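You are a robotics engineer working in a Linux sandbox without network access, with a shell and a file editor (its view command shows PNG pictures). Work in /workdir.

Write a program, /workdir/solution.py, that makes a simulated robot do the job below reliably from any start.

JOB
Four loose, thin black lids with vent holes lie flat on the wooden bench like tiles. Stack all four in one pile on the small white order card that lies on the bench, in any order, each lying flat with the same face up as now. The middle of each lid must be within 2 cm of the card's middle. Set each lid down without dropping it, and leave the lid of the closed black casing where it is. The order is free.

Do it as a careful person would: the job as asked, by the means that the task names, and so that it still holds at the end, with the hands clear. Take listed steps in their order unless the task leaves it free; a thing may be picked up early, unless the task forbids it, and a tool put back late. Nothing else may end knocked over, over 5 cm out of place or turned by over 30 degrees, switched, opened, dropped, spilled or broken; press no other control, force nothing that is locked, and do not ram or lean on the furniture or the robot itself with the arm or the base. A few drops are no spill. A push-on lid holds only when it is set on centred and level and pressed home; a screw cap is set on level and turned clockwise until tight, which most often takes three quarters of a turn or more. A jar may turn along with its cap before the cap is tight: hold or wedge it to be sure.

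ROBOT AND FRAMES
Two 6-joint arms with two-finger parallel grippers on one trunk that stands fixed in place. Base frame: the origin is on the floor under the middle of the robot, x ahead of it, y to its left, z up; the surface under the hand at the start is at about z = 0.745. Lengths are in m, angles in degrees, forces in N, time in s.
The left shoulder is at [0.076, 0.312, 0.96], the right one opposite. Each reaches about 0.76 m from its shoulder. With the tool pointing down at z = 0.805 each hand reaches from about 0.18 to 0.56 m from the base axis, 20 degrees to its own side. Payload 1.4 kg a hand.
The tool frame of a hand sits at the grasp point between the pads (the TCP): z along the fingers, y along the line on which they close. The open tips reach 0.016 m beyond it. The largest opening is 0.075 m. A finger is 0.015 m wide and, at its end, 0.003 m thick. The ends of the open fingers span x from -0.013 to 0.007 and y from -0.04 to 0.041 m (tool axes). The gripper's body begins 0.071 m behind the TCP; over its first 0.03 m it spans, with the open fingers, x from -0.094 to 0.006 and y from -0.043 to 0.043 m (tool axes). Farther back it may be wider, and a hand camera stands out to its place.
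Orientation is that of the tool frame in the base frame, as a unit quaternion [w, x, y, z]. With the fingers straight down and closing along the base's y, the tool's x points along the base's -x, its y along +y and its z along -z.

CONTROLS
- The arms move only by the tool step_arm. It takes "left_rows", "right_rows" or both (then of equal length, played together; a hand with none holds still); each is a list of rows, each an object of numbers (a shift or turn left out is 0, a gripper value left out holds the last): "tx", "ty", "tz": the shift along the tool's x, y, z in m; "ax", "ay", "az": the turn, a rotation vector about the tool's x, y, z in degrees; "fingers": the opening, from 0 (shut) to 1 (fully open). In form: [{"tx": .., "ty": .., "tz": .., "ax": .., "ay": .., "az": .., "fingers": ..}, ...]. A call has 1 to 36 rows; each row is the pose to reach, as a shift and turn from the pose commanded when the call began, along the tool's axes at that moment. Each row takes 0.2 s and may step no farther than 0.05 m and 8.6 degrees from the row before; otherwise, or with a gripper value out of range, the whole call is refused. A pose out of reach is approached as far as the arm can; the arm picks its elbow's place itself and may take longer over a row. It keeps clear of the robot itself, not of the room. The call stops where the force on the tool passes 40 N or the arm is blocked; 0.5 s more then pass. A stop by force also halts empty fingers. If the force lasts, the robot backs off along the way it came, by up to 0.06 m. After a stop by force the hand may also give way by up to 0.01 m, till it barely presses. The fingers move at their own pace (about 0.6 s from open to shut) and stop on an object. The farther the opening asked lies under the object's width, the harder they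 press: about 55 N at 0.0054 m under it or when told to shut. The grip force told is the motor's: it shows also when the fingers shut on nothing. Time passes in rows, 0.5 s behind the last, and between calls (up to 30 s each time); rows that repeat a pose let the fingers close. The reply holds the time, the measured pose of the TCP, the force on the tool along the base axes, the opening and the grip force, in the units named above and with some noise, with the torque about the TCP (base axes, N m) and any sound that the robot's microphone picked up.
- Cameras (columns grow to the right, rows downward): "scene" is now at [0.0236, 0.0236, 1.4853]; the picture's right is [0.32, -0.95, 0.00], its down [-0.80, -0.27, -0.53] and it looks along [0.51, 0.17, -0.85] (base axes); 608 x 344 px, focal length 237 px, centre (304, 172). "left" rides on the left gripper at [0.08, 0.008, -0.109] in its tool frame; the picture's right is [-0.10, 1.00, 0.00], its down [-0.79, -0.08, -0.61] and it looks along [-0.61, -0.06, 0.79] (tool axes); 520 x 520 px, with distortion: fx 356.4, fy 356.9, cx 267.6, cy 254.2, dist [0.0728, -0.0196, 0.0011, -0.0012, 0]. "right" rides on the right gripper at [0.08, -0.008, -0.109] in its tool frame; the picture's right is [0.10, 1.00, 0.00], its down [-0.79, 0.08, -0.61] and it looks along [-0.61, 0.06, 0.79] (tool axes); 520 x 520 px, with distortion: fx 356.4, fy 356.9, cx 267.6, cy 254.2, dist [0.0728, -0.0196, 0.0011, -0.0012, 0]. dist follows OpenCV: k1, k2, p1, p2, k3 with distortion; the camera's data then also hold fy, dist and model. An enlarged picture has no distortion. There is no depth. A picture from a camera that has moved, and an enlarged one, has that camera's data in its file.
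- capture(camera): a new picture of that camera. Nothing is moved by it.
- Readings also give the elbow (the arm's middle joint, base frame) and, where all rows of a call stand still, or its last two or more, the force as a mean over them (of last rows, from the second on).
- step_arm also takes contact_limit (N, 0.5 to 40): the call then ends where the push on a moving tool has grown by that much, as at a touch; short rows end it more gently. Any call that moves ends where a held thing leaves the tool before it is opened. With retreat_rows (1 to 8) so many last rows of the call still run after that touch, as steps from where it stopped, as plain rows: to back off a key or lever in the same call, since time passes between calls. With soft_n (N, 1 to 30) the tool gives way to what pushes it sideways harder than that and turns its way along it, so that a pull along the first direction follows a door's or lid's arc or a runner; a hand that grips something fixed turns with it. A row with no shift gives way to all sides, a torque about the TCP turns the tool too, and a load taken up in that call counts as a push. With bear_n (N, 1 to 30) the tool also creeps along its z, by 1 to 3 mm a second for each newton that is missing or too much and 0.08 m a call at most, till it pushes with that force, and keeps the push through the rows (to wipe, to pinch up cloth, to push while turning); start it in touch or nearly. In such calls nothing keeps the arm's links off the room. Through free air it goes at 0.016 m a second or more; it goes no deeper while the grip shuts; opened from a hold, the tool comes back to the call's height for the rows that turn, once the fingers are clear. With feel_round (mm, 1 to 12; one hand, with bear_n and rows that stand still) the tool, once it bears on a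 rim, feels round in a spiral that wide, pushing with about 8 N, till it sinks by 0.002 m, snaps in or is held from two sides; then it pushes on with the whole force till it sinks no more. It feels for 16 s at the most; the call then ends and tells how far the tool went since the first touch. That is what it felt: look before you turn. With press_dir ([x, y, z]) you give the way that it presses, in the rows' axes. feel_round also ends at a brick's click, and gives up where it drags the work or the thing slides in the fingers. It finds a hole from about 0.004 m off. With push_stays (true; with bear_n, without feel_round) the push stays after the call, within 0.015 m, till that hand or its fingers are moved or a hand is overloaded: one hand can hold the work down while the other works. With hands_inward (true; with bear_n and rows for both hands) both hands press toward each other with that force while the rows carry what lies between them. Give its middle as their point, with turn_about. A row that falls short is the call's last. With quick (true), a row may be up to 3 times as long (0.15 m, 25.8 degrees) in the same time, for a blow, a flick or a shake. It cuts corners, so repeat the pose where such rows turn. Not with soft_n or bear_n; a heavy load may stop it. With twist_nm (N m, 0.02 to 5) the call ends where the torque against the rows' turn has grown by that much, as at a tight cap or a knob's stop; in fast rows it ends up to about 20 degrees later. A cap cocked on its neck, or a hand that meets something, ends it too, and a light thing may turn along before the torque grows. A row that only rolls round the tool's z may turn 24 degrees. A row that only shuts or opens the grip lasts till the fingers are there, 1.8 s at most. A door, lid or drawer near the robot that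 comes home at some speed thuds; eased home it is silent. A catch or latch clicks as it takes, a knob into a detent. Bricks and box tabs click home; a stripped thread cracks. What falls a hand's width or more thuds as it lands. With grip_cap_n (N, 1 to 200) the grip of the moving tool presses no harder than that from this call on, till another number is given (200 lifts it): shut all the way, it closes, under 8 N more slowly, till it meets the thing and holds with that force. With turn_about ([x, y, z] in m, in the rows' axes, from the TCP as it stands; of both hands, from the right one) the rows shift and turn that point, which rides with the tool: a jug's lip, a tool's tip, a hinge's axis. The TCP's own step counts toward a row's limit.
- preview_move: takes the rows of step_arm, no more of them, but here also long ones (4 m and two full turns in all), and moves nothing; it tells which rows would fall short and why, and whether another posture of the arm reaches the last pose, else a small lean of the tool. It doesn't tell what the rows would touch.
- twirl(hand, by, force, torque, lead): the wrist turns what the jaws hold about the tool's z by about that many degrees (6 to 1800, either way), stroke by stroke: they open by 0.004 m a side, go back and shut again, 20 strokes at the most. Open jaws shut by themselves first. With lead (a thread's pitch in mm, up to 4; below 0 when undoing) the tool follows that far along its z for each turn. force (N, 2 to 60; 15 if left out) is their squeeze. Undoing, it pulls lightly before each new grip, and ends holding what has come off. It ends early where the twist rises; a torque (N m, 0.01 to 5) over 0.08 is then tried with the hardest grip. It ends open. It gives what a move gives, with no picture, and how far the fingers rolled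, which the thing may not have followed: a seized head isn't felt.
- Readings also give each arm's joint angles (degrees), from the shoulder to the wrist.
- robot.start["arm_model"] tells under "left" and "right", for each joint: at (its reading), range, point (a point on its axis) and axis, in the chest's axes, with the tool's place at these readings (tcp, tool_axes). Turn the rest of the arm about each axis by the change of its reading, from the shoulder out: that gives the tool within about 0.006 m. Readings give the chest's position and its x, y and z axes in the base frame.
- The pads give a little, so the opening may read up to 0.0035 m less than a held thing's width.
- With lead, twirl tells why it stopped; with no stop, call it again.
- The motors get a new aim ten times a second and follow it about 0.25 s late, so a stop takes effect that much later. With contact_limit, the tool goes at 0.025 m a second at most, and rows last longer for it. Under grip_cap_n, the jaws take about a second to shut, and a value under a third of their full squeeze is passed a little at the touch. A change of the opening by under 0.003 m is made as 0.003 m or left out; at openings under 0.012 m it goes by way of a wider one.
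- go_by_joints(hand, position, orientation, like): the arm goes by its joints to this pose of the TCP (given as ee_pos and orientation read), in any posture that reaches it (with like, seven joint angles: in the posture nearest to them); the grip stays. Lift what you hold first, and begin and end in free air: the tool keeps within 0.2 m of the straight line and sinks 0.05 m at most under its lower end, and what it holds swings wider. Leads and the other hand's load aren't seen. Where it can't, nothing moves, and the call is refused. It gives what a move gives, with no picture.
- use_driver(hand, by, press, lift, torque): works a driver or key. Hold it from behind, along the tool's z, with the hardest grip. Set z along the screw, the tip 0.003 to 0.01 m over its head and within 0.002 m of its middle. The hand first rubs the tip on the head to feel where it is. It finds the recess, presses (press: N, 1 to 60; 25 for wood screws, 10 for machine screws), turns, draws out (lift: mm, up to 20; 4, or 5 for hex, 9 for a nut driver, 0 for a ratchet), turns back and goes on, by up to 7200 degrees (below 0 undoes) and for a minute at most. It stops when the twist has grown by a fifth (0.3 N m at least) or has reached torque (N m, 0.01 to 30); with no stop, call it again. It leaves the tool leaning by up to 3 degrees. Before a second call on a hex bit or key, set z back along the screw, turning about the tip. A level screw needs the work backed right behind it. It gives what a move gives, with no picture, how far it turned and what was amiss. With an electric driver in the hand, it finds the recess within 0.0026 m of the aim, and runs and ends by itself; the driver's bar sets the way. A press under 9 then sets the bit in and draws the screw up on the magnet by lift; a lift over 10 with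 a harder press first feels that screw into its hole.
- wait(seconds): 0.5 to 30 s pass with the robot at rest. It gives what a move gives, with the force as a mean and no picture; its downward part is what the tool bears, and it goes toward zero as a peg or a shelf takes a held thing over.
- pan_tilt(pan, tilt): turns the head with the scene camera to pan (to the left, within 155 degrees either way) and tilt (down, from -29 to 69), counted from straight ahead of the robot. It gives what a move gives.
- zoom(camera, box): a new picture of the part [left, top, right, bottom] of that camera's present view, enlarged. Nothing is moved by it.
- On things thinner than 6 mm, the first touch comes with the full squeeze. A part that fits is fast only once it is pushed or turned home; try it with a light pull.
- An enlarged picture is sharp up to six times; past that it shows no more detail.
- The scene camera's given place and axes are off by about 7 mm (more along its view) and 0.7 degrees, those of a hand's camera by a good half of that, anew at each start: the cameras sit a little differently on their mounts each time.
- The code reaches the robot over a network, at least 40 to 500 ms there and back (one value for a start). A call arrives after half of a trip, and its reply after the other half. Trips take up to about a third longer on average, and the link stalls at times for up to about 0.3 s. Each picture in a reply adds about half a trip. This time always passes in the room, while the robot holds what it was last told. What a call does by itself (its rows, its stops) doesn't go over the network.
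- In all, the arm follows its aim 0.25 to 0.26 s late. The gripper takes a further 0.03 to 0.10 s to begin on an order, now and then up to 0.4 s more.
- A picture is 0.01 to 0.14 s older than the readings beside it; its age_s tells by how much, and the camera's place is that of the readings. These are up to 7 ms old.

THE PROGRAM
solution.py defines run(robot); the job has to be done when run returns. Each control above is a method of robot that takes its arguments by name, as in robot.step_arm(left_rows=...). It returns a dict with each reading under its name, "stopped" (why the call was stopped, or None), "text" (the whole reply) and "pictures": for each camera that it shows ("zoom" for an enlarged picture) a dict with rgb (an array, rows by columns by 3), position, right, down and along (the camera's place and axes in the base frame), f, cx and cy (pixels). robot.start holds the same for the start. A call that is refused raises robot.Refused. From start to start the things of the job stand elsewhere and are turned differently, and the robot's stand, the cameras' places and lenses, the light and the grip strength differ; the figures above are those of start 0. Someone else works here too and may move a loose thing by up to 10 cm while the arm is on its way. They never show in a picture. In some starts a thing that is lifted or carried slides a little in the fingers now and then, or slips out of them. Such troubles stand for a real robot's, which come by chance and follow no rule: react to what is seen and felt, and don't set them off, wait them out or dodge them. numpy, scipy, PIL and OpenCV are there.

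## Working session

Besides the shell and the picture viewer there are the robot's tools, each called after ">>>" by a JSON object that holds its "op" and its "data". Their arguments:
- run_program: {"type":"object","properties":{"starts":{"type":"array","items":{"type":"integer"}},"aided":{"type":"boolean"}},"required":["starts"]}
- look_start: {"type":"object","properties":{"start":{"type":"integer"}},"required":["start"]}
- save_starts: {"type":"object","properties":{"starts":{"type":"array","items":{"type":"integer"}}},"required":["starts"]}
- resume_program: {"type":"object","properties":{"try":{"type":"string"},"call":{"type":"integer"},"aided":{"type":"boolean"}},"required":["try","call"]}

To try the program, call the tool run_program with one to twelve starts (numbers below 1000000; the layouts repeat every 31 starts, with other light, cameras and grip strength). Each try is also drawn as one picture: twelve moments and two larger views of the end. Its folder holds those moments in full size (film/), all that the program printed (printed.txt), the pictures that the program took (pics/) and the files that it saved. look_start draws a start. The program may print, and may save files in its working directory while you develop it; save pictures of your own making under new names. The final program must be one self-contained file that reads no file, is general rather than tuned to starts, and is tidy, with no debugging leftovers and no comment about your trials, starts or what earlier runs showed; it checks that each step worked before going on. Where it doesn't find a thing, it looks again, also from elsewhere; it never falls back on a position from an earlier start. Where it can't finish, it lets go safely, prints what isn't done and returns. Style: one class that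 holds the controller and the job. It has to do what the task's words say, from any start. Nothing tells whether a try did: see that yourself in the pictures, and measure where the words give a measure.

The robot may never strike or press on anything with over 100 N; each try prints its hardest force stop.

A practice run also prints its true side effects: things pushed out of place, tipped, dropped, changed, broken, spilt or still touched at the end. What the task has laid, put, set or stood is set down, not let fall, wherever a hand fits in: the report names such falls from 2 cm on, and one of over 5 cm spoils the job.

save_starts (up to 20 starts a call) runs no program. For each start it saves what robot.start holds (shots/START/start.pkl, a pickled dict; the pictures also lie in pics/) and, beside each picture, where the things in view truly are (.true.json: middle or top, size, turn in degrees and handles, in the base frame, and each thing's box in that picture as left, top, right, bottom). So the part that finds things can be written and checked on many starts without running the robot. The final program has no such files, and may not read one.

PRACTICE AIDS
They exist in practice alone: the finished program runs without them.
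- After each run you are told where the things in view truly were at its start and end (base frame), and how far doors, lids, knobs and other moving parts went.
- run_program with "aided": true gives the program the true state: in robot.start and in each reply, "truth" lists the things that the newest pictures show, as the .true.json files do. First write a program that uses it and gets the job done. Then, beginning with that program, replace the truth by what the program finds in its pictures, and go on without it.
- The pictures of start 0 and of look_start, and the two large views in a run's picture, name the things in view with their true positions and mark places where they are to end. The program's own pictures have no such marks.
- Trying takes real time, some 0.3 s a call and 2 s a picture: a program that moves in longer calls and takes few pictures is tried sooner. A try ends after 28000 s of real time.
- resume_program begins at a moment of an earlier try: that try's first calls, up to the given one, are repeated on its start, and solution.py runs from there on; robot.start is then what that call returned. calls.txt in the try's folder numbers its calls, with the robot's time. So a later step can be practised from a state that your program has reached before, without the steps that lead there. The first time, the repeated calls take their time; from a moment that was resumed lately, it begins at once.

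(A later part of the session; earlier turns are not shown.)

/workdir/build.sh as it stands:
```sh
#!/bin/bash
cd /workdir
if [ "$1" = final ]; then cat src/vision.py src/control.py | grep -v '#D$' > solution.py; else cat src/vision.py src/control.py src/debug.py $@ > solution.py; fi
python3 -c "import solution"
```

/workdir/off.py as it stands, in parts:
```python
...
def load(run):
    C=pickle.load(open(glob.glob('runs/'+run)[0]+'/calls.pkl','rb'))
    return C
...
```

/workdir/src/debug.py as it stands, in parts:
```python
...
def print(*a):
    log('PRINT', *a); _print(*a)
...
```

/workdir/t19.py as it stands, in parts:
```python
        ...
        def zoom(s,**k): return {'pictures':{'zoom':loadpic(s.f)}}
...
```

```bash
cd /workdir && cp -r src src_v6 && bash build.sh final && python3 -m py_compile solution.py && awk 'length>115' solution.py; grep -n "#D\|log(\|open(\|TEST" solution.py; wc solution.py; sed -n '/def free_spot/,$p' solution.py; sed -n 38,50p solution.py
```

```text
163:    return np.log((rgb[..., 2] + 8) / (rgb[..., 0] + 8))
 1008  6224 49785 solution.py
    def free_spot(self, lid, pile, sliding, gap=0.02):
        """The nearest free spot, a gap off the pile, at which a lid is easier to take to the pile,
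        with the hand that slides or carries it there; (None, None) if there is none."""
        points = self.chart.points
        things = [self.chart.casings, covers(self.card, CARD, points)]
        things += [covers(other, LID, points) for other in self.others(lid)]
        taken = np.any(things, axis=0)
        for spot in spots_round(lid, yaw_of(lid if sliding else pile)):
            if (read_map(self.chart, taken, footprint(spot, 0.018)) > 0.002
                    or read_map(self.chart, self.chart.bench, footprint(spot, 0)) < 0.9
                    or in_the_way(spot, footprint(pile, gap))):
                continue
            if sliding:
                hand = best_hand(lid, spot) or min(SIDE, key=lambda hand: stretch_to_touch(hand, lid))
                if (least_lean(hand, spot) <= MAX_LEAN - 10
                        and all(self.passes(lid, spot, thing, 0) for thing in things)):
                    return hand, spot
            elif best_hand(lid, spot) and best_hand(spot, pile):
                return best_hand(lid, spot), spot
        return None, None

    def due_lids(self, pile, blocking):
        """The loose lids that may go next, the best first: none from under another, and while
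        some block the pile's place, only those and the ones that may hem them in."""
        due = [lid for k, lid in enumerate(self.loose)
               if not covered(self.loose[:k], LID, footprint(lid, -0.004)).any()
               and (not blocking or in_the_way(lid, footprint(pile, ELBOW_ROOM - 0.01)))]
        return sorted(due, key=lambda lid: (self.setbacks(lid), all(other is not lid for other in blocking),
                                            not self.can_pinch(lid), apart(lid, pile)))

    def next_step(self):
        """Stack one lid, or else move one to where it can be stacked from."""
        pile = (on_bench(*self.card[:2, 3], yaw_of(self.piled[0])) if self.piled
                else plan_pile(self.card, self.loose))
        if best_hand(pile) is None:
            raise RuntimeError("no hand reaches the card")
        blocking = [lid for lid in self.loose if in_the_way(lid, footprint(pile, 0.01))]
        for lid in self.due_lids(pile, blocking):
            by_pinch = best_hand(lid) and self.can_pinch(lid) == (self.setbacks(lid) % 2 == 0)
            self.tried.append(lid)
            if by_pinch:
                if best_hand(lid, pile) and all(other is lid for other in blocking):
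                    return self.stack(best_hand(lid, pile), lid, pile)
                hemming = blocking and all(other is not lid for other in blocking)
                hand, spot = self.free_spot(lid, pile, sliding=False, gap=ELBOW_ROOM if hemming else 0.02)
                if hand:
                    return self.put_aside(hand, lid, spot)
            elif self.piled and not self.dragged and apart(lid, pile) < 0.03 and best_hand(lid, pile):
                self.stacked += 1       # it lies flat on the pile's top, only off the middle
                return self.slide(best_hand(lid, pile), lid, pile)
            hand, spot = self.free_spot(lid, pile, sliding=True)
            if hand:
                return self.slide(hand, lid, spot)
        raise RuntimeError("no hand gets at the remaining lids")

    def run(self):
        for rounds in range(MAX_ROUNDS + 3):        # the last rounds only let go and look
            try:
                self.let_go()
                self.survey()
                if not self.loose or rounds >= MAX_ROUNDS:
                    break
                self.next_step()
            except (RuntimeError, self.robot.Refused) as trouble:
                print(f"Trouble: {trouble}.")
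        if self.stacked == LID_COUNT and not self.loose:
            print("All four lids are stacked on the card.")
        else:
            print(f"Not done: only {self.stacked} of the four lids are known to be stacked on the card.")


def run(robot):
    LidStacker(robot).run()

SIDE = {"left": 1, "right": -1}
LID_COUNT = 4
MAX_ROUNDS = 24
MAX_LEAN = 34            # the fingers point outward by up to this to reach far things
MAX_STRETCH = 0.955      # of the arm's length
CARRY_HEIGHT = 0.02
PINCH = 0.060            # opening asked for to hold a lid
ELBOW_ROOM = 0.17        # round the pile, to slide a lid off it
UNMOVED = 0.012          # a lid this near its former place counts as left there
ON_PILE = 0.014          # a lid this near the card's middle is left where it is
```

>>> {"op": "run_program", "data": {"starts": [190,191,192,193,194,195,197,199,201,203]}}

```text
start 190: the program ran to its end; ended at 249 s after 171 calls; force stops 0; side effects: none; picture: runs/024_start190/film.png
truly, at the start (base frame, m): vented lid middle [0.528, 0.18, 0.747], turned -96.0 degrees; job card middle [0.497, -0.063, 0.745], turned 147.0 degrees; vented lid middle [0.557, 0.04, 0.747], turned -96.0 degrees; vented lid middle [0.392, -0.229, 0.747], turned -96.0 degrees; vented lid middle [0.385, -0.328, 0.747], turned -96.0 degrees; small casing middle [0.707, 0.058, 0.768], turned -92.0 degrees; small casing middle [0.707, -0.043, 0.768], turned -105.0 degrees; rough large casing middle [0.671, -0.412, 0.785], turned 87.0 degrees; prepared casing middle [0.723, 0.212, 0.768], turned -3.0 degrees
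truly, at the end (base frame, m): vented lid middle [0.498, -0.062, 0.754], turned -89.0 degrees; job card middle [0.497, -0.062, 0.745], turned 146.0 degrees; vented lid middle [0.494, -0.061, 0.747], turned -89.0 degrees; vented lid middle [0.496, -0.058, 0.75], turned -89.0 degrees; vented lid middle [0.496, -0.061, 0.757], turned -89.0 degrees
truly, parts that move: parts scale tare button slides from 0 (shut) to 2 (open) mm: -0 at the start, -0 to -0 on the way, -0 at the end; top tool cabinet drawer slides from 0 (shut) to 335 (open) mm: 0 at the start, 0 to 0 on the way, 0 at the end; press power switch turns from -12 (shut) to 12 (open) degrees: -12 at the start, -12 to -12 on the way, -12 at the end
All four lids are stacked on the card.

start 191: the program ran to its end; ended at 198 s after 155 calls; force stops 0; side effects: none; picture: runs/024_start191/film.png
truly, at the start (base frame, m): vented lid middle [0.51, 0.271, 0.747], turned -85.0 degrees; job card middle [0.442, 0.028, 0.745], turned 125.0 degrees; vented lid middle [0.412, 0.154, 0.747], turned -85.0 degrees; vented lid middle [0.454, -0.193, 0.747], turned -85.0 degrees; vented lid middle [0.531, -0.365, 0.747], turned -85.0 degrees
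truly, at the end (base frame, m): vented lid middle [0.438, 0.028, 0.754], turned -91.0 degrees; job card middle [0.442, 0.028, 0.745], turned 126.0 degrees; vented lid middle [0.441, 0.028, 0.747], turned -90.0 degrees; vented lid middle [0.439, 0.024, 0.75], turned -91.0 degrees; vented lid middle [0.44, 0.028, 0.757], turned -91.0 degrees
truly, parts that move: parts scale tare button slides from 0 (shut) to 2 (open) mm: -0 at the start, -0 to -0 on the way, -0 at the end; top tool cabinet drawer slides from 0 (shut) to 335 (open) mm: 0 at the start, 0 to 0 on the way, 0 at the end; press power switch turns from -12 (shut) to 12 (open) degrees: -12 at the start, -12 to -12 on the way, -12 at the end
All four lids are stacked on the card.

start 192: the program ran to its end; ended at 248 s after 156 calls; force stops 0; side effects: none; picture: runs/024_start192/film.png
truly, at the start (base frame, m): vented lid middle [0.473, 0.336, 0.747], turned -86.0 degrees; job card middle [0.424, 0.092, 0.745], turned 178.0 degrees; vented lid middle [0.438, 0.214, 0.747], turned -86.0 degrees; vented lid middle [0.369, -0.134, 0.747], turned -86.0 degrees; vented lid middle [0.413, -0.32, 0.747], turned -86.0 degrees; small casing middle [0.653, 0.233, 0.768], turned -82.0 degrees; small casing middle [0.67, 0.134, 0.768], turned -95.0 degrees; rough large casing middle [0.695, -0.236, 0.785], turned 97.0 degrees
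truly, at the end (base frame, m): vented lid middle [0.419, 0.093, 0.754], turned -56.0 degrees; job card middle [0.424, 0.092, 0.745], turned 178.0 degrees; vented lid middle [0.421, 0.093, 0.747], turned -57.0 degrees; vented lid middle [0.421, 0.089, 0.75], turned -56.0 degrees; vented lid middle [0.42, 0.089, 0.757], turned -55.0 degrees
truly, parts that move: top tool cabinet drawer slides from 0 (shut) to 335 (open) mm: 0 at the start, 0 to 0 on the way, 0 at the end; press power switch turns from -12 (shut) to 12 (open) degrees: -12 at the start, -12 to -12 on the way, -12 at the end; parts scale tare button slides from 0 (shut) to 2 (open) mm: -0 at the start, -0 to -0 on the way, -0 at the end
All four lids are stacked on the card.

start 193: the program ran to its end; ended at 216 s after 164 calls; force stops 0; side effects: none; picture: runs/024_start193/film.png
truly, at the start (base frame, m): vented lid middle [0.515, 0.289, 0.747], turned -90.0 degrees; job card middle [0.416, 0.03, 0.745], turned 158.0 degrees; vented lid middle [0.526, 0.176, 0.747], turned -90.0 degrees; vented lid middle [0.427, -0.179, 0.747], turned -90.0 degrees; vented lid middle [0.411, -0.282, 0.747], turned -90.0 degrees
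truly, at the end (base frame, m): vented lid middle [0.41, 0.033, 0.754], turned -76.0 degrees; job card middle [0.416, 0.03, 0.745], turned 158.0 degrees; vented lid middle [0.416, 0.028, 0.747], turned -75.0 degrees; vented lid middle [0.415, 0.028, 0.75], turned -75.0 degrees; vented lid middle [0.412, 0.028, 0.757], turned -76.0 degrees
truly, parts that move: top tool cabinet drawer slides from 0 (shut) to 335 (open) mm: 0 at the start, 0 to 0 on the way, 0 at the end; parts scale tare button slides from 0 (shut) to 2 (open) mm: -0 at the start, -0 to -0 on the way, -0 at the end; press power switch turns from -12 (shut) to 12 (open) degrees: -12 at the start, -12 to -12 on the way, -12 at the end; second tool cabinet drawer slides from 0 (shut) to 335 (open) mm: 0 at the start, 0 to 0 on the way, 0 at the end
All four lids are stacked on the card.

start 194: the program ran to its end; ended at 362 s after 246 calls; force stops 0; side effects: none; picture: runs/024_start194/film.png
truly, at the start (base frame, m): vented lid middle [0.413, 0.224, 0.747], turned -91.0 degrees; job card middle [0.467, -0.006, 0.745], turned -102.0 degrees; vented lid middle [0.389, 0.155, 0.747], turned -91.0 degrees; vented lid middle [0.388, -0.195, 0.747], turned -91.0 degrees; vented lid middle [0.376, -0.414, 0.747], turned -91.0 degrees; rough large casing middle [0.695, -0.347, 0.785], turned 92.0 degrees
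truly, at the end (base frame, m): vented lid middle [0.464, -0.007, 0.757], turned -90.0 degrees; job card middle [0.467, -0.006, 0.745], turned -102.0 degrees; vented lid middle [0.465, -0.006, 0.754], turned -90.0 degrees; vented lid middle [0.463, -0.007, 0.747], turned -91.0 degrees; vented lid middle [0.462, -0.004, 0.75], turned -89.0 degrees
truly, parts that move: parts scale tare button slides from 0 (shut) to 2 (open) mm: -0 at the start, -0 to -0 on the way, -0 at the end; top tool cabinet drawer slides from 0 (shut) to 335 (open) mm: 0 at the start, 0 to 0 on the way, 0 at the end; press power switch turns from -12 (shut) to 12 (open) degrees: -12 at the start, -12 to -12 on the way, -12 at the end
All four lids are stacked on the card.

start 195: the program ran to its end; ended at 256 s after 172 calls; force stops 0; side effects: none; picture: runs/024_start195/film.png
truly, at the start (base frame, m): vented lid middle [0.572, 0.247, 0.747], turned -90.0 degrees; job card middle [0.447, 0.014, 0.745], turned -18.0 degrees; vented lid middle [0.427, 0.132, 0.747], turned -90.0 degrees; vented lid middle [0.437, -0.171, 0.747], turned -90.0 degrees; vented lid middle [0.498, -0.353, 0.747], turned -90.0 degrees; rough large casing middle [0.751, -0.308, 0.785], turned 93.0 degrees
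truly, at the end (base frame, m): vented lid middle [0.446, 0.014, 0.754], turned -72.0 degrees; job card middle [0.447, 0.014, 0.745], turned -18.0 degrees; vented lid middle [0.444, 0.013, 0.747], turned -71.0 degrees; vented lid middle [0.443, 0.013, 0.75], turned -71.0 degrees; vented lid middle [0.442, 0.012, 0.757], turned -71.0 degrees
truly, parts that move: top tool cabinet drawer slides from 0 (shut) to 335 (open) mm: 0 at the start, 0 to 0 on the way, 0 at the end; parts scale tare button slides from 0 (shut) to 2 (open) mm: -0 at the start, -0 to -0 on the way, -0 at the end; press power switch turns from -12 (shut) to 12 (open) degrees: -12 at the start, -12 to -12 on the way, -12 at the end
All four lids are stacked on the card.

start 197: the program ran to its end; ended at 191 s after 150 calls; force stops 0; side effects: none; picture: runs/024_start197/film.png
truly, at the start (base frame, m): vented lid middle [0.461, 0.234, 0.747], turned -94.0 degrees; job card middle [0.354, 0.026, 0.745], turned 81.0 degrees; vented lid middle [0.48, 0.092, 0.747], turned -94.0 degrees; vented lid middle [0.393, -0.16, 0.747], turned -94.0 degrees; vented lid middle [0.352, -0.308, 0.747], turned -94.0 degrees; rough large casing middle [0.66, -0.341, 0.785], turned 89.0 degrees
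truly, at the end (base frame, m): vented lid middle [0.351, 0.03, 0.754], turned -91.0 degrees; job card middle [0.354, 0.026, 0.745], turned 81.0 degrees; vented lid middle [0.356, 0.025, 0.747], turned -90.0 degrees; vented lid middle [0.351, 0.022, 0.75], turned -90.0 degrees; vented lid middle [0.351, 0.024, 0.757], turned -89.0 degrees
truly, parts that move: parts scale tare button slides from 0 (shut) to 2 (open) mm: -0 at the start, -0 to -0 on the way, -0 at the end; top tool cabinet drawer slides from 0 (shut) to 335 (open) mm: 0 at the start, 0 to 0 on the way, 0 at the end; press power switch turns from -12 (shut) to 12 (open) degrees: -12 at the start, -12 to -12 on the way, -12 at the end
All four lids are stacked on the card.

start 199: the program ran to its end; ended at 245 s after 175 calls; force stops 0; side effects: none; picture: runs/024_start199/film.png
truly, at the start (base frame, m): vented lid middle [0.525, 0.255, 0.747], turned -91.0 degrees; job card middle [0.458, 0.015, 0.745], turned -89.0 degrees; vented lid middle [0.515, 0.181, 0.747], turned -91.0 degrees; vented lid middle [0.425, -0.198, 0.747], turned -91.0 degrees; vented lid middle [0.385, -0.386, 0.747], turned -91.0 degrees
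truly, at the end (base frame, m): vented lid middle [0.457, 0.017, 0.757], turned -89.0 degrees; job card middle [0.458, 0.015, 0.745], turned -89.0 degrees; vented lid middle [0.454, 0.017, 0.754], turned -89.0 degrees; vented lid middle [0.457, 0.016, 0.747], turned -90.0 degrees; vented lid middle [0.457, 0.015, 0.75], turned -89.0 degrees
truly, parts that move: top tool cabinet drawer slides from 0 (shut) to 335 (open) mm: 0 at the start, 0 to 0 on the way, 0 at the end; parts scale tare button slides from 0 (shut) to 2 (open) mm: -0 at the start, -0 to -0 on the way, -0 at the end; press power switch turns from -12 (shut) to 12 (open) degrees: -12 at the start, -12 to -12 on the way, -12 at the end
All four lids are stacked on the card.

start 201: the program ran to its end; ended at 206 s after 164 calls; force stops 0; side effects: none; picture: runs/024_start201/film.png
truly, at the start (base frame, m): vented lid middle [0.549, 0.26, 0.747], turned -96.0 degrees; job card middle [0.45, -0.05, 0.745], turned 126.0 degrees; vented lid middle [0.507, 0.065, 0.747], turned -96.0 degrees; vented lid middle [0.46, -0.197, 0.747], turned -96.0 degrees; vented lid middle [0.331, -0.447, 0.747], turned -96.0 degrees; parts scale tare button middle [0.629, 0.569, 0.764], slid to -0.0 (shut 0.0, open 0.002); rough large casing middle [0.642, -0.397, 0.785], turned 87.0 degrees; prepared casing middle [0.701, 0.376, 0.768], turned -8.0 degrees; small casing middle [0.676, -0.028, 0.768], turned -105.0 degrees; parts scale middle [0.72, 0.616, 0.754], turned -96.0 degrees; top tool cabinet drawer middle [0.519, 0.45, 0.525], slid to 0.0 (shut 0.0, open 0.335); prepared casing middle [0.691, 0.227, 0.768], turned -3.0 degrees
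truly, at the end (base frame, m): vented lid middle [0.449, -0.049, 0.754], turned -91.0 degrees; job card middle [0.45, -0.05, 0.745], turned 126.0 degrees; vented lid middle [0.45, -0.054, 0.747], turned -90.0 degrees; vented lid middle [0.447, -0.047, 0.75], turned -90.0 degrees; vented lid middle [0.447, -0.05, 0.757], turned -89.0 degrees
truly, parts that move: parts scale tare button slides from 0 (shut) to 2 (open) mm: -0 at the start, -0 to -0 on the way, -0 at the end; top tool cabinet drawer slides from 0 (shut) to 335 (open) mm: 0 at the start, 0 to 0 on the way, 0 at the end; press power switch turns from -12 (shut) to 12 (open) degrees: -12 at the start, -12 to -12 on the way, -12 at the end; second tool cabinet drawer slides from 0 (shut) to 335 (open) mm: 0 at the start, 0 to 0 on the way, 0 at the end
All four lids are stacked on the card.

start 203: the program ran to its end; ended at 258 s after 161 calls; force stops 0; side effects: none; picture: runs/024_start203/film.png
truly, at the start (base frame, m): vented lid middle [0.492, 0.291, 0.747], turned -91.0 degrees; job card middle [0.367, 0.07, 0.745], turned 147.0 degrees; vented lid middle [0.368, 0.18, 0.747], turned -91.0 degrees; vented lid middle [0.457, -0.139, 0.747], turned -91.0 degrees; vented lid middle [0.353, -0.287, 0.747], turned -91.0 degrees; small casing middle [0.669, 0.06, 0.768], turned -100.0 degrees; rough large casing middle [0.665, -0.311, 0.785], turned 92.0 degrees
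truly, at the end (base frame, m): vented lid middle [0.368, 0.071, 0.754], turned -87.0 degrees; job card middle [0.367, 0.07, 0.745], turned 147.0 degrees; vented lid middle [0.363, 0.071, 0.747], turned -87.0 degrees; vented lid middle [0.364, 0.072, 0.75], turned -87.0 degrees; vented lid middle [0.364, 0.067, 0.757], turned -86.0 degrees; parts scale tare button middle [0.572, 0.651, 0.764], slid to -0.0 (shut 0.0, open 0.002)
truly, parts that move: parts scale tare button slides from 0 (shut) to 2 (open) mm: -0 at the start, -0 to -0 on the way, -0 at the end; top tool cabinet drawer slides from 0 (shut) to 335 (open) mm: 0 at the start, 0 to 0 on the way, 0 at the end; press power switch turns from -12 (shut) to 12 (open) degrees: -12 at the start, -12 to -12 on the way, -12 at the end; second tool cabinet drawer slides from 0 (shut) to 335 (open) mm: 0 at the start, 0 to 0 on the way, 0 at the end
All four lids are stacked on the card.
```

```bash
cd /workdir && python3 t19.py 024_start194; grep -n "zoom\|pan_tilt" runs/024_start194/calls.txt
```

```text
005_zoom.png (463 1 78) ['(387 -188 0)', '(407 230 0)', '(376 -404 0)', '(384 161 0)']
053_zoom.png (463 1 78) ['(458 0 0)', '(407 230 0)', '(376 -404 0)', '(384 161 0)']
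099_zoom.png (463 1 78) ['(460 0 0)', '(407 230 0)', '(384 161 0)']
120_zoom.png (463 1 78) ['(407 230 0)', '(460 0 0)', '(384 142 0)']
163_zoom.png (463 1 78) ['(407 230 0)', '(459 0 0)', '(520 16 13)']
183_zoom.png (463 1 78) ['(407 230 0)', '(459 0 0)', '(531 19 13)']
208_zoom.png (463 1 78) ['(459 1 0)', '(407 230 0)', '(556 -101 40)']
244_zoom.png (463 1 78) ['(407 230 0)', '(459 1 0)']
283_zoom.png (463 1 78) ['(459 0 0)']
3:3 6.5 s pan_tilt
4:4 6.6 s zoom
44:44 57.0 s zoom
82:82 110.7 s zoom
99:99 140.3 s zoom
137:137 187.1 s zoom
154:154 224.0 s zoom
176:176 267.5 s zoom
209:209 314.1 s zoom
246:246 362.4 s zoom
```

View /workdir/runs/024_start194/film.png

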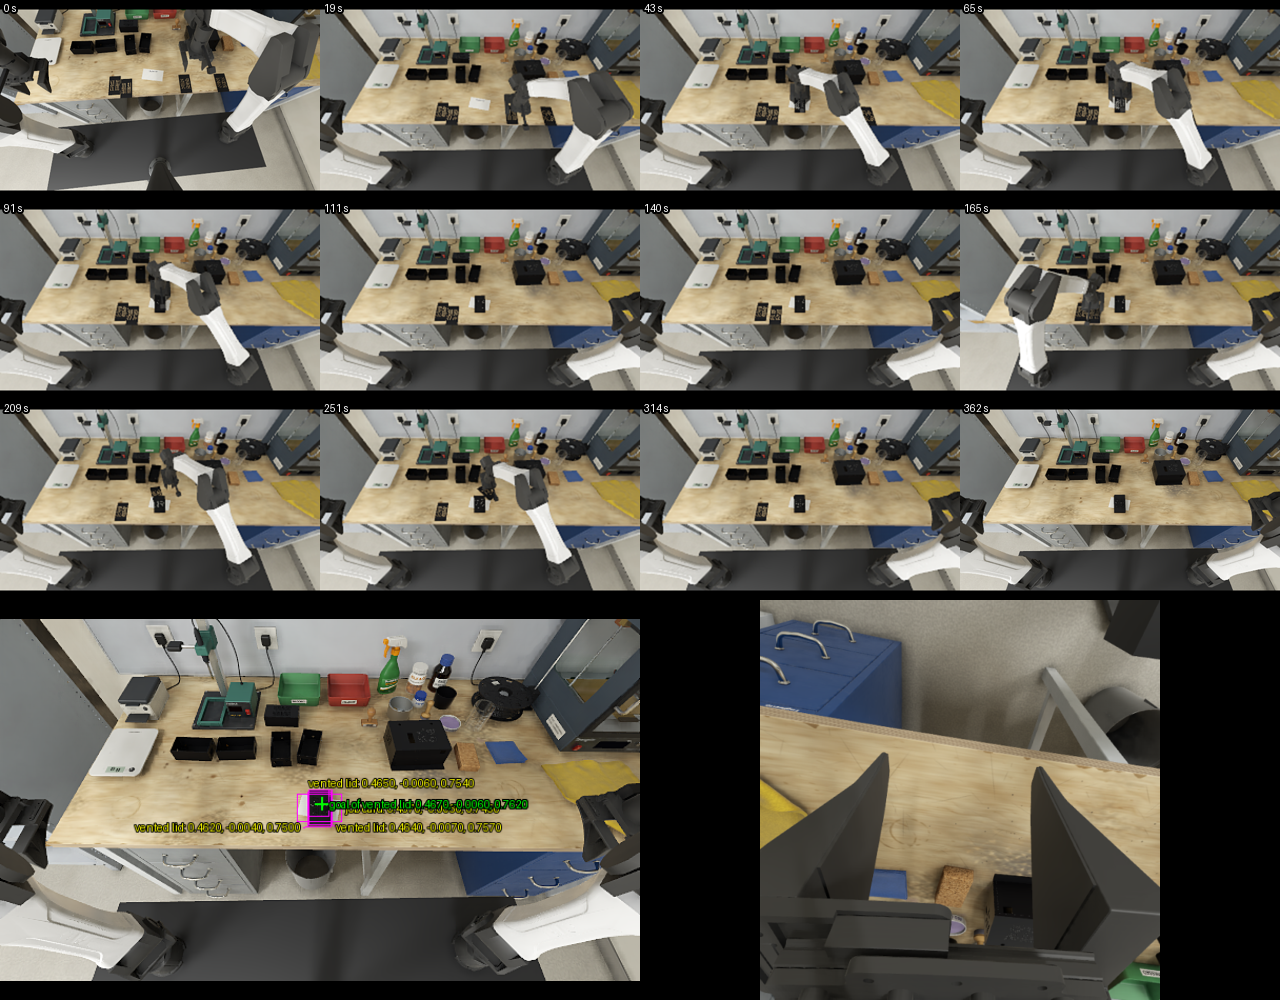

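```bash
cd /workdir && sed -n 99,137p runs/024_start194/calls.txt | tr '\n' ';'; python3 - <<'E'
import glob,cv2,numpy as np,json
fs=[f for f in sorted(glob.glob('runs/024_start194/pics/*.png')) if 120<int(f.split('/')[-1][:3])<163]
ims=[]
for f in fs:
    d=json.load(open(f[:-4]+'.json'));print(f[-13:],d['position'],d['along'])
    im=cv2.resize(cv2.imread(f),None,fx=.7,fy=.7,interpolation=cv2.INTER_AREA);cv2.putText(im,f.split('/')[-1],(5,15),0,.5,(0,0,255),1);ims.append(im)
while len(ims)%4: ims.append(ims[0]*0)
cv2.imwrite('pics/a.png',np.vstack([np.hstack(ims[i:i+4]) for i in range(0,len(ims),4)]))
E
```

```text
99 140.3 s zoom;100 147.8 s step_arm;101 147.9 s capture;102 150.2 s step_arm;103 150.3 s capture;104 152.9 s step_arm;105 153.1 s capture;106 154.3 s step_arm;107 154.5 s capture;108 155.6 s step_arm;109 155.7 s capture;110 156.8 s step_arm;111 156.9 s capture;112 158.0 s step_arm;113 158.1 s capture;114 159.2 s step_arm;115 159.4 s capture;116 160.5 s step_arm;117 161.5 s step_arm;118 161.6 s capture;119 163.1 s step_arm;120 163.2 s capture;121 164.9 s step_arm;122 168.4 s step_arm;123 168.5 s capture;124 169.6 s step_arm;125 169.7 s capture;126 171.1 s step_arm;127 171.2 s capture;128 172.9 s step_arm;129 173.9 s step_arm;130 174.9 s step_arm;131 176.2 s step_arm;132 177.6 s step_arm;133 179.3 s step_arm;134 180.4 s step_arm;135 182.0 s step_arm;136 187.0 s step_arm;137 187.1 s zoom;/123_left.png [0.3369, 0.0083, 0.9234] [0.7146, -0.0563, -0.6972]
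/125_left.png [0.2547, 0.1548, 0.9225] [0.6728, -0.1144, -0.731]
/127_left.png [0.292, 0.1513, 0.8802] [0.7357, -0.128, -0.6651]
/129_left.png [0.2957, 0.1525, 0.8693] [0.7406, -0.1266, -0.66]
/132_left.png [0.2948, 0.1543, 0.8681] [0.7334, -0.122, -0.6688]
/134_left.png [0.2934, 0.156, 0.8622] [0.7214, -0.1154, -0.6828]
/136_left.png [0.2959, 0.1553, 0.8585] [0.7331, -0.1212, -0.6693]
/138_left.png [0.2947, 0.1557, 0.8558] [0.7334, -0.1213, -0.669]
/141_left.png [0.2949, 0.1557, 0.8545] [0.7336, -0.1212, -0.6687]
/143_left.png [0.2947, 0.156, 0.8545] [0.7344, -0.1183, -0.6684]
/147_left.png [0.3677, 0.0109, 0.8861] [0.7338, -0.1192, -0.6688]
/149_left.png [0.3696, 0.01, 0.8821] [0.741, -0.1192, -0.6609]
/151_left.png [0.3671, 0.0127, 0.8739] [0.737, -0.1028, -0.6681]
```

View /workdir/pics/a.png

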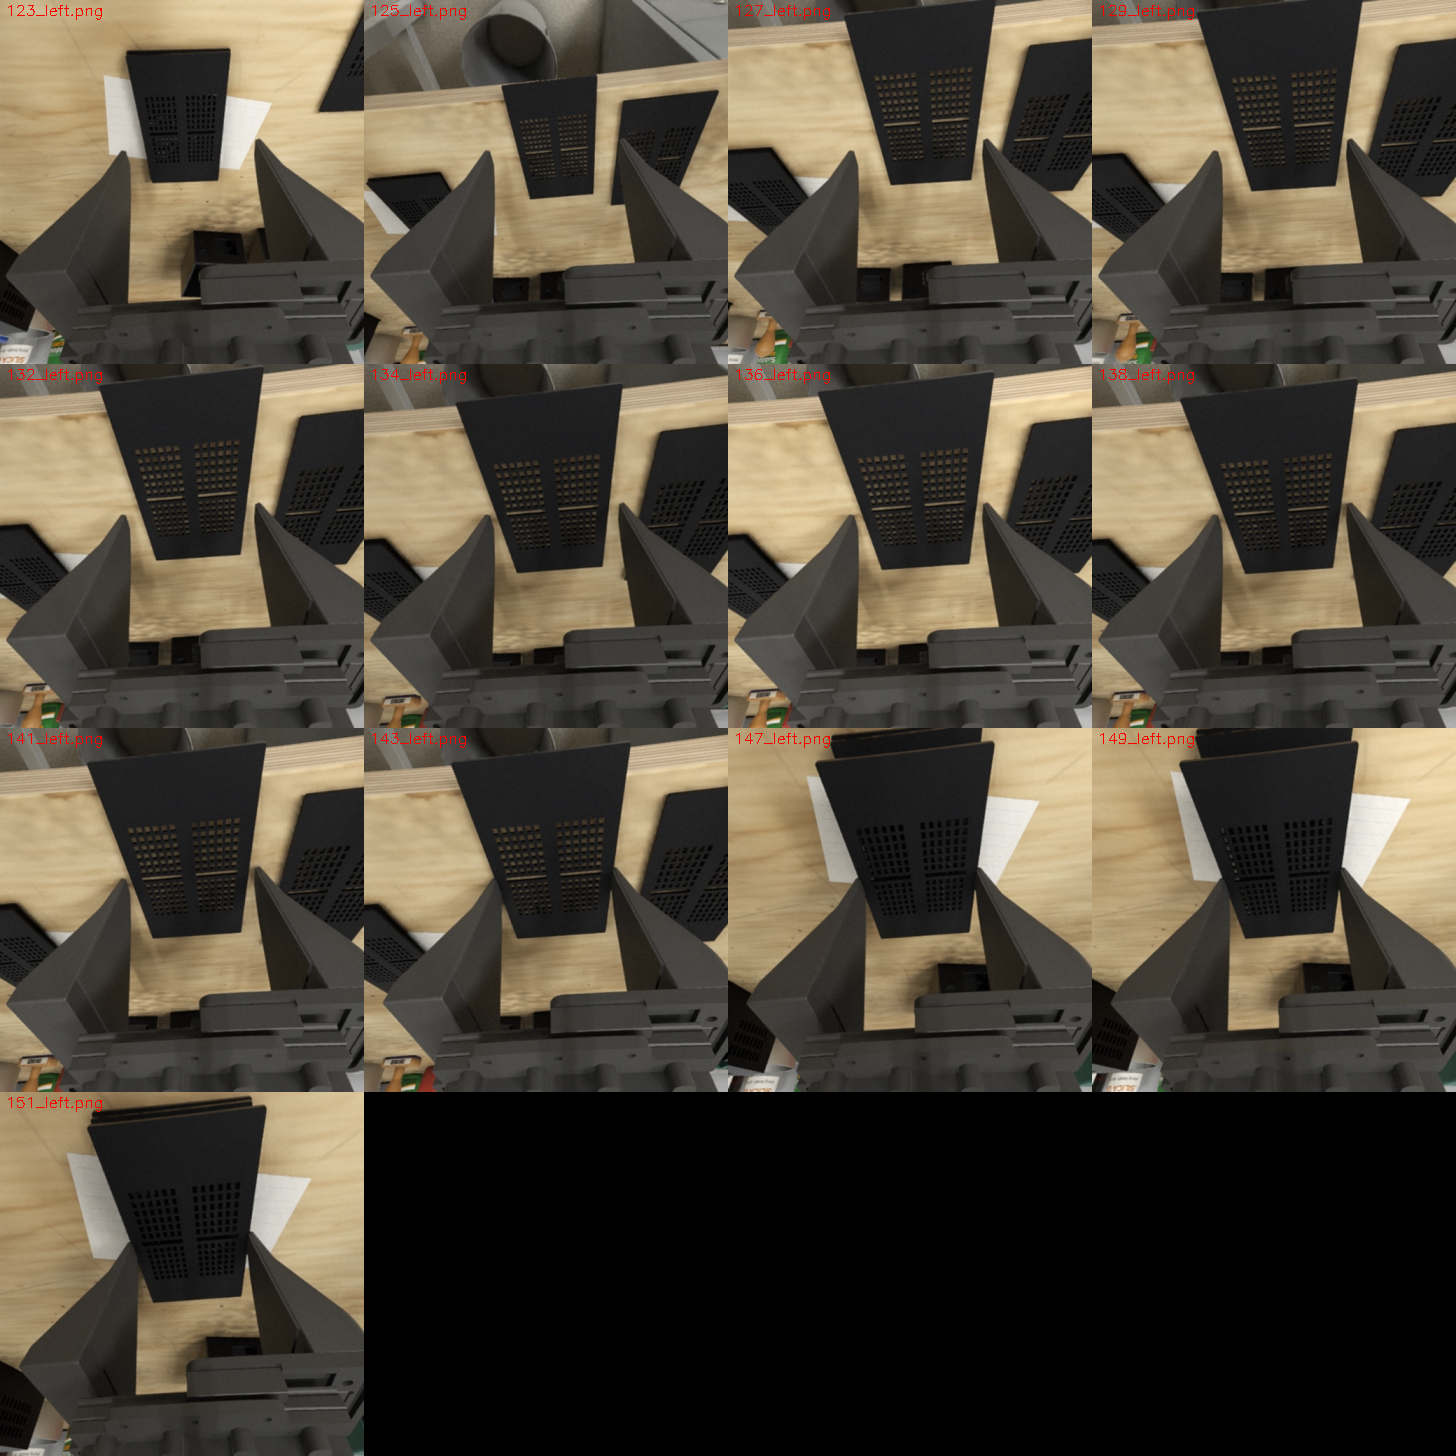

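```bash
cd /workdir && cp solution.py final_v6.py && cat > solution.py <<'E'
def run(robot):
    print(robot.start['text'][:900])
    robot.capture(camera='left')
    robot.zoom(camera='scene',box=[240,110,370,210])
E
```

```text
(no output)
```

>>> {"op": "resume_program", "data": {"try": "024_start194", "call": 131}}

```text
start 194: the program ran to its end; ended at 177 s after 2 calls; force stops 0; side effects: lid is still touched; lid is still touched; picture: runs/025_start194/film.png
truly, at the start (base frame, m): vented lid middle [0.413, 0.224, 0.747], turned -91.0 degrees; job card middle [0.467, -0.006, 0.745], turned -102.0 degrees; vented lid middle [0.389, 0.155, 0.747], turned -91.0 degrees; vented lid middle [0.388, -0.195, 0.747], turned -91.0 degrees; vented lid middle [0.376, -0.414, 0.747], turned -91.0 degrees; rough large casing middle [0.695, -0.347, 0.785], turned 92.0 degrees
truly, at the end (base frame, m): vented lid middle [0.413, 0.224, 0.747], turned -91.0 degrees; job card middle [0.467, -0.006, 0.745], turned -102.0 degrees; vented lid middle [0.462, -0.005, 0.754], turned -90.0 degrees; vented lid middle [0.463, -0.007, 0.747], turned -91.0 degrees; vented lid middle [0.464, -0.007, 0.75], turned -90.0 degrees; small casing middle [0.702, 0.023, 0.768], turned -100.0 degrees; small casing middle [0.694, 0.123, 0.768], turned -87.0 degrees; prepared casing middle [0.698, 0.278, 0.768], turned 2.0 degrees; rough large casing middle [0.695, -0.347, 0.785], turned 92.0 degrees; vented lid middle [0.864, 0.13, 0.792], turned -3.0 degrees; finished small casing middle [0.864, 0.13, 0.768], turned -3.0 degrees; rubber stamp middle [0.842, -0.205, 0.784], turned -91.0 degrees
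truly, parts that move: top tool cabinet drawer slides from 0 (shut) to 335 (open) mm: 0 at the start, 0 to 0 on the way, 0 at the end
time: 176.2
left_ee_pos: [0.4654, -0.0007, 0.7702]
left_orientation: [0.09, 0.025, 0.996, -0.008]
left_force: [0.3, -0.2, 0.6]
left_wrist_torque: [0.08, 0.02, -0.04]
left_width: 0.0662
left_finger_force: 59.3
left_joint angles: [35.6, 64.4, 0.0, 53.0, 53.5, 95.0, 32.3]
left_elbow: [0.27, 0.1499, 1.0739]
right_ee_pos: [0.2053, -0.548, 0.9964]
right_orientation: [0.001, 0.0, 1.0, -0.002]
right_force: [-0.9, 2.8, -1.1]
right_wrist_torque: [0.03, -0.01, -0.04]
right_width: 0.075
right_finger_force: 0.1
right_joint angles: [-52.7, 8.5, 0.0, 91.7, 79.5, 90.0, -52.7]
right_elbow: [0.0959, -0.3469, 1.2211]
left joints allow a turn about the tool's z of: [150.0, -80.0]
chest position: [-0.0001, -0.0, 0.9599]
chest axes: [[1.0, 0.0, 0.0], [0.0, 1.0, 0.0], [0.0, 0.0, 1.0]]
head pan, tilt: [-0.1, 58.0]
```

>>> {"op": "resume_program", "data": {"try": "024_start194", "call": 132}}

```text
start 194: the program ran to its end; ended at 178 s after 2 calls; force stops 0; side effects: none; picture: runs/026_start194/film.png
truly, at the start (base frame, m): vented lid middle [0.413, 0.224, 0.747], turned -91.0 degrees; job card middle [0.467, -0.006, 0.745], turned -102.0 degrees; vented lid middle [0.389, 0.155, 0.747], turned -91.0 degrees; vented lid middle [0.388, -0.195, 0.747], turned -91.0 degrees; vented lid middle [0.376, -0.414, 0.747], turned -91.0 degrees; rough large casing middle [0.695, -0.347, 0.785], turned 92.0 degrees
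truly, at the end (base frame, m): vented lid middle [0.413, 0.224, 0.747], turned -91.0 degrees; job card middle [0.467, -0.006, 0.745], turned -102.0 degrees; vented lid middle [0.463, -0.005, 0.754], turned -90.0 degrees; vented lid middle [0.463, -0.007, 0.747], turned -91.0 degrees; vented lid middle [0.464, -0.007, 0.75], turned -90.0 degrees; small casing middle [0.702, 0.023, 0.768], turned -100.0 degrees; small casing middle [0.694, 0.123, 0.768], turned -87.0 degrees; prepared casing middle [0.698, 0.278, 0.768], turned 2.0 degrees; rough large casing middle [0.695, -0.347, 0.785], turned 92.0 degrees; vented lid middle [0.864, 0.13, 0.792], turned -3.0 degrees; finished small casing middle [0.864, 0.13, 0.768], turned -3.0 degrees; rubber stamp middle [0.842, -0.205, 0.784], turned -91.0 degrees
time: 177.6
left_ee_pos: [0.4647, -0.0002, 0.7677]
left_orientation: [0.09, 0.025, 0.996, -0.008]
left_force: [2.3, -1.7, 0.2]
left_mean force: [3.46, -2.49, 0.09]
left_wrist_torque: [0.03, 0.04, -0.02]
left_width: 0.075
left_finger_force: 0.1
left_joint angles: [35.6, 64.3, 0.0, 53.9, 52.7, 95.0, 32.3]
left_elbow: [0.2702, 0.15, 1.0751]
right_ee_pos: [0.2051, -0.548, 0.9961]
right_orientation: [0.001, 0.0, 1.0, -0.002]
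right_force: [0.2, 2.6, -1.6]
right_mean force: [-1.03, 2.32, -1.33]
right_wrist_torque: [0.01, 0.01, 0.0]
right_width: 0.075
right_finger_force: 0.0
right_joint angles: [-52.7, 8.5, 0.0, 91.7, 79.5, 90.0, -52.7]
right_elbow: [0.0961, -0.347, 1.2209]
left joints allow a turn about the tool's z of: [150.0, -80.0]
chest position: [-0.0001, -0.0, 0.9599]
chest axes: [[1.0, 0.0, 0.0], [0.0, 1.0, 0.0], [0.0, 0.0, 1.0]]
head pan, tilt: [-0.1, 58.0]
```

>>> {"op": "resume_program", "data": {"try": "024_start194", "call": 133}}

```text
start 194: the program ran to its end; ended at 180 s after 2 calls; force stops 0; side effects: none; picture: runs/027_start194/film.png
truly, at the start (base frame, m): vented lid middle [0.413, 0.224, 0.747], turned -91.0 degrees; job card middle [0.467, -0.006, 0.745], turned -102.0 degrees; vented lid middle [0.389, 0.155, 0.747], turned -91.0 degrees; vented lid middle [0.388, -0.195, 0.747], turned -91.0 degrees; vented lid middle [0.376, -0.414, 0.747], turned -91.0 degrees; rough large casing middle [0.695, -0.347, 0.785], turned 92.0 degrees
truly, at the end (base frame, m): vented lid middle [0.413, 0.224, 0.747], turned -91.0 degrees; job card middle [0.467, -0.006, 0.745], turned -102.0 degrees; vented lid middle [0.537, 0.012, 0.753], turned -78.0 degrees; vented lid middle [0.463, -0.007, 0.747], turned -91.0 degrees; vented lid middle [0.461, -0.004, 0.75], turned -89.0 degrees; small casing middle [0.702, 0.023, 0.768], turned -100.0 degrees; small casing middle [0.694, 0.123, 0.768], turned -87.0 degrees; prepared casing middle [0.698, 0.278, 0.768], turned 2.0 degrees; rough large casing middle [0.695, -0.347, 0.785], turned 92.0 degrees; vented lid middle [0.864, 0.13, 0.792], turned -3.0 degrees; finished small casing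 middle [0.864, 0.13, 0.768], turned -3.0 degrees; rubber stamp middle [0.842, -0.205, 0.784], turned -91.0 degrees
time: 179.3
left_ee_pos: [0.4622, 0.0017, 0.7967]
left_orientation: [0.083, 0.026, 0.996, -0.003]
left_force: [4.3, -3.1, -2.5]
left_wrist_torque: [0.03, -0.05, -0.04]
left_width: 0.075
left_finger_force: 0.0
left_joint angles: [35.5, 62.7, 0.0, 50.2, 59.1, 95.0, 32.3]
left_elbow: [0.267, 0.1519, 1.0809]
right_ee_pos: [0.2053, -0.548, 0.9964]
right_orientation: [0.001, 0.0, 1.0, -0.002]
right_force: [-1.0, 2.8, -1.1]
right_wrist_torque: [0.03, -0.01, -0.04]
right_width: 0.075
right_finger_force: 0.1
right_joint angles: [-52.7, 8.5, 0.0, 91.7, 79.5, 90.0, -52.7]
right_elbow: [0.0959, -0.3469, 1.2211]
left joints allow a turn about the tool's z of: [150.0, -80.0]
chest position: [-0.0001, -0.0, 0.9599]
chest axes: [[1.0, 0.0, 0.0], [0.0, 1.0, 0.0], [0.0, 0.0, 1.0]]
head pan, tilt: [-0.1, 58.0]
```

>>> {"op": "resume_program", "data": {"try": "024_start194", "call": 136}}

```text
start 194: the program ran to its end; ended at 187 s after 2 calls; force stops 0; side effects: none; picture: runs/028_start194/film.png
truly, at the start (base frame, m): vented lid middle [0.413, 0.224, 0.747], turned -91.0 degrees; job card middle [0.467, -0.006, 0.745], turned -102.0 degrees; vented lid middle [0.389, 0.155, 0.747], turned -91.0 degrees; vented lid middle [0.388, -0.195, 0.747], turned -91.0 degrees; vented lid middle [0.376, -0.414, 0.747], turned -91.0 degrees; rough large casing middle [0.695, -0.347, 0.785], turned 92.0 degrees
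truly, at the end (base frame, m): vented lid middle [0.413, 0.224, 0.747], turned -91.0 degrees; job card middle [0.467, -0.006, 0.745], turned -102.0 degrees; vented lid middle [0.537, 0.012, 0.753], turned -78.0 degrees; vented lid middle [0.463, -0.007, 0.747], turned -91.0 degrees; vented lid middle [0.461, -0.004, 0.75], turned -89.0 degrees
time: 187.0
left_ee_pos: [0.2053, 0.5479, 0.9961]
left_orientation: [0.002, 0.0, 1.0, 0.003]
left_force: [-1.6, -3.2, -2.2]
left_wrist_torque: [0.06, -0.05, 0.0]
left_width: 0.075
left_finger_force: 0.0
left_joint angles: [-52.6, 8.3, 0.0, 92.0, 79.3, 90.0, -52.6]
left_elbow: [0.095, 0.3459, 1.2209]
right_ee_pos: [0.2054, -0.548, 0.9964]
right_orientation: [0.001, 0.0, 1.0, -0.002]
right_force: [-0.9, 2.8, -1.1]
right_wrist_torque: [0.03, -0.01, -0.04]
right_width: 0.075
right_finger_force: 0.1
right_joint angles: [-52.7, 8.5, 0.0, 91.7, 79.5, 90.0, -52.7]
right_elbow: [0.0959, -0.3469, 1.2211]
left joints allow a turn about the tool's z of: [60.0, -180.0]
chest position: [-0.0001, -0.0, 0.9599]
chest axes: [[1.0, 0.0, 0.0], [0.0, 1.0, 0.0], [0.0, 0.0, 1.0]]
head pan, tilt: [-0.1, 58.0]
```

```bash
cd /workdir && python3 - <<'E'
import glob,cv2,numpy as np
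ims=[cv2.imread(sorted(glob.glob(f'runs/{r}_start194/pics/*_left.png'))[-1]) for r in ('025','026','027')]
cv2.imwrite('pics/a.png',np.hstack(ims))
E
grep -n "def rise" -A6 src/control.py
```

```text
188:    def rise(self, hand, height):
189-        """Straight up until the fingertips are about this high over the bench."""
190-        lack = BENCH_Z + self.bias[hand][2, 3] + height - self.at[hand][2, 3]
191-        if lack > 0.002:
192-            self.move(hand, raised(self.at[hand], lack + 0.006), 0.01 + lack / 5)
193-
194-    def park(self, hand):
```

View /workdir/pics/a.png

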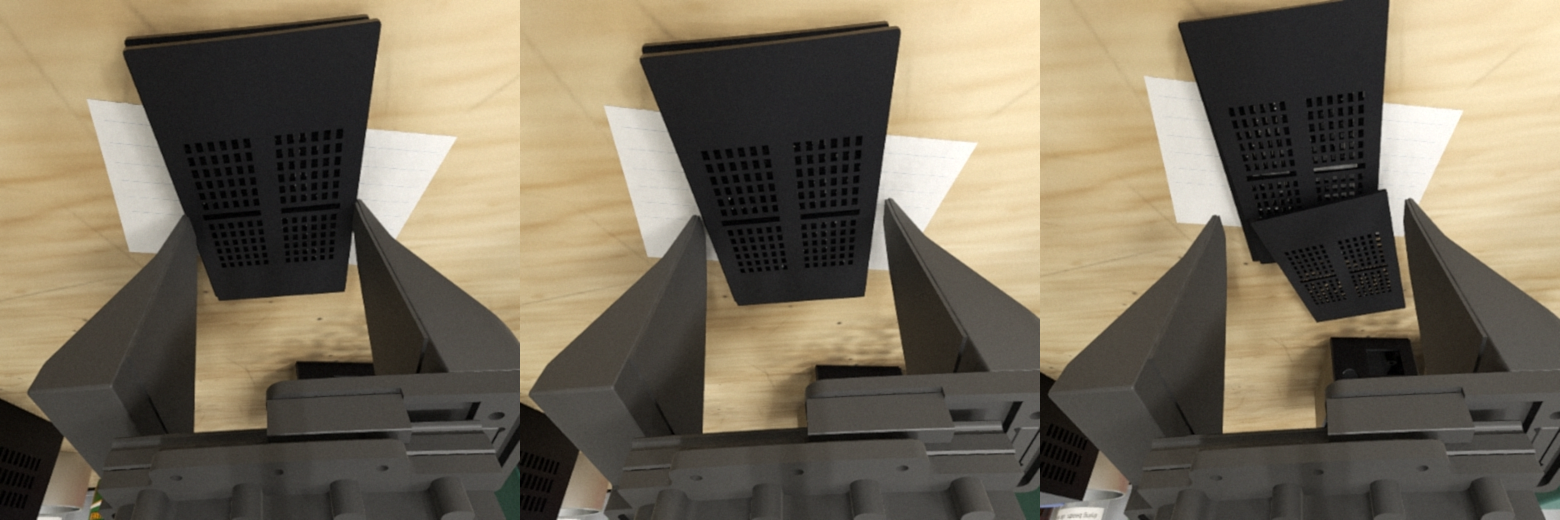

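```bash
cd /workdir && cat > solution.py <<'E'
import numpy as np
from scipy.spatial.transform import Rotation
def run(robot):
    w,*q=robot.start['left_orientation'];R=Rotation.from_quat([*q,w]).as_matrix();p0=np.array(robot.start['left_ee_pos'])
    for k in range(11):
        d=R.T@np.array([0,0,.003])
        r=robot.step_arm(left_rows=[dict(tx=float(d[0]),ty=float(d[1]),tz=float(d[2]))])
        print(np.round((np.array(r['left_ee_pos'])-p0)*1e3,1),r['left_joint angles'],r['left_force'])
E
```

```text
(no output)
```

>>> {"op": "resume_program", "data": {"try": "024_start194", "call": 132}}

```text
start 194: the program ran to its end; ended at 187 s after 11 calls; force stops 0; side effects: none; picture: runs/029_start194/film.png
truly, at the start (base frame, m): vented lid middle [0.413, 0.224, 0.747], turned -91.0 degrees; job card middle [0.467, -0.006, 0.745], turned -102.0 degrees; vented lid middle [0.389, 0.155, 0.747], turned -91.0 degrees; vented lid middle [0.388, -0.195, 0.747], turned -91.0 degrees; vented lid middle [0.376, -0.414, 0.747], turned -91.0 degrees; rough large casing middle [0.695, -0.347, 0.785], turned 92.0 degrees
truly, at the end (base frame, m): vented lid middle [0.413, 0.224, 0.747], turned -91.0 degrees; job card middle [0.467, -0.006, 0.745], turned -102.0 degrees; vented lid middle [0.462, -0.003, 0.754], turned -90.0 degrees; vented lid middle [0.463, -0.007, 0.747], turned -91.0 degrees; vented lid middle [0.464, -0.005, 0.75], turned -90.0 degrees; small casing middle [0.702, 0.023, 0.768], turned -100.0 degrees; small casing middle [0.694, 0.123, 0.768], turned -87.0 degrees; prepared casing middle [0.698, 0.278, 0.768], turned 2.0 degrees; rough large casing middle [0.695, -0.347, 0.785], turned 92.0 degrees; vented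 lid middle [0.864, 0.13, 0.792], turned -3.0 degrees; finished small casing middle [0.864, 0.13, 0.768], turned -3.0 degrees; rubber stamp middle [0.842, -0.205, 0.784], turned -91.0 degrees
[0.1 0.3 0.2] [35.5, 64.3, 0.0, 53.8, 52.8, 95.0, 32.3] [1.8, -3.0, -0.6]
[-0.6  1.5  0.2] [35.5, 64.2, 0.0, 53.8, 53.1, 95.0, 32.3] [4.1, -4.1, -1.0]
[-2.4  2.2  0. ] [35.5, 64.3, 0.0, 53.8, 53.6, 95.0, 32.3] [-1.4, 0.7, -1.1]
[-2.6  1.8  1.9] [35.6, 64.3, 0.0, 53.3, 54.2, 95.0, 32.3] [-0.7, 1.2, -0.8]
[-3.6  2.5  2.8] [35.6, 64.2, 0.0, 53.3, 54.5, 95.0, 32.3] [-1.4, 1.5, -1.9]
[-4.   1.8  5.4] [35.7, 64.0, 0.0, 53.1, 55.0, 95.0, 32.3] [4.0, -3.7, -2.2]
[-3.6  2.3  8.9] [35.6, 63.8, 0.0, 52.6, 55.7, 95.0, 32.3] [0.7, 0.2, -2.6]
[-4.   2.6 12.6] [35.6, 63.4, 0.0, 52.6, 56.1, 95.0, 32.3] [2.4, -1.0, -2.6]
[-4.2  2.9 14.3] [35.6, 63.2, 0.0, 52.5, 56.4, 95.0, 32.3] [-0.1, 0.1, -2.1]
[-3.5  3.4 17.8] [35.5, 63.1, 0.0, 52.0, 57.0, 95.0, 32.3] [5.1, -4.9, -2.4]
[-4.1  3.  20.8] [35.6, 62.9, 0.0, 51.7, 57.6, 95.0, 32.3] [-0.2, 0.1, -1.8]
```

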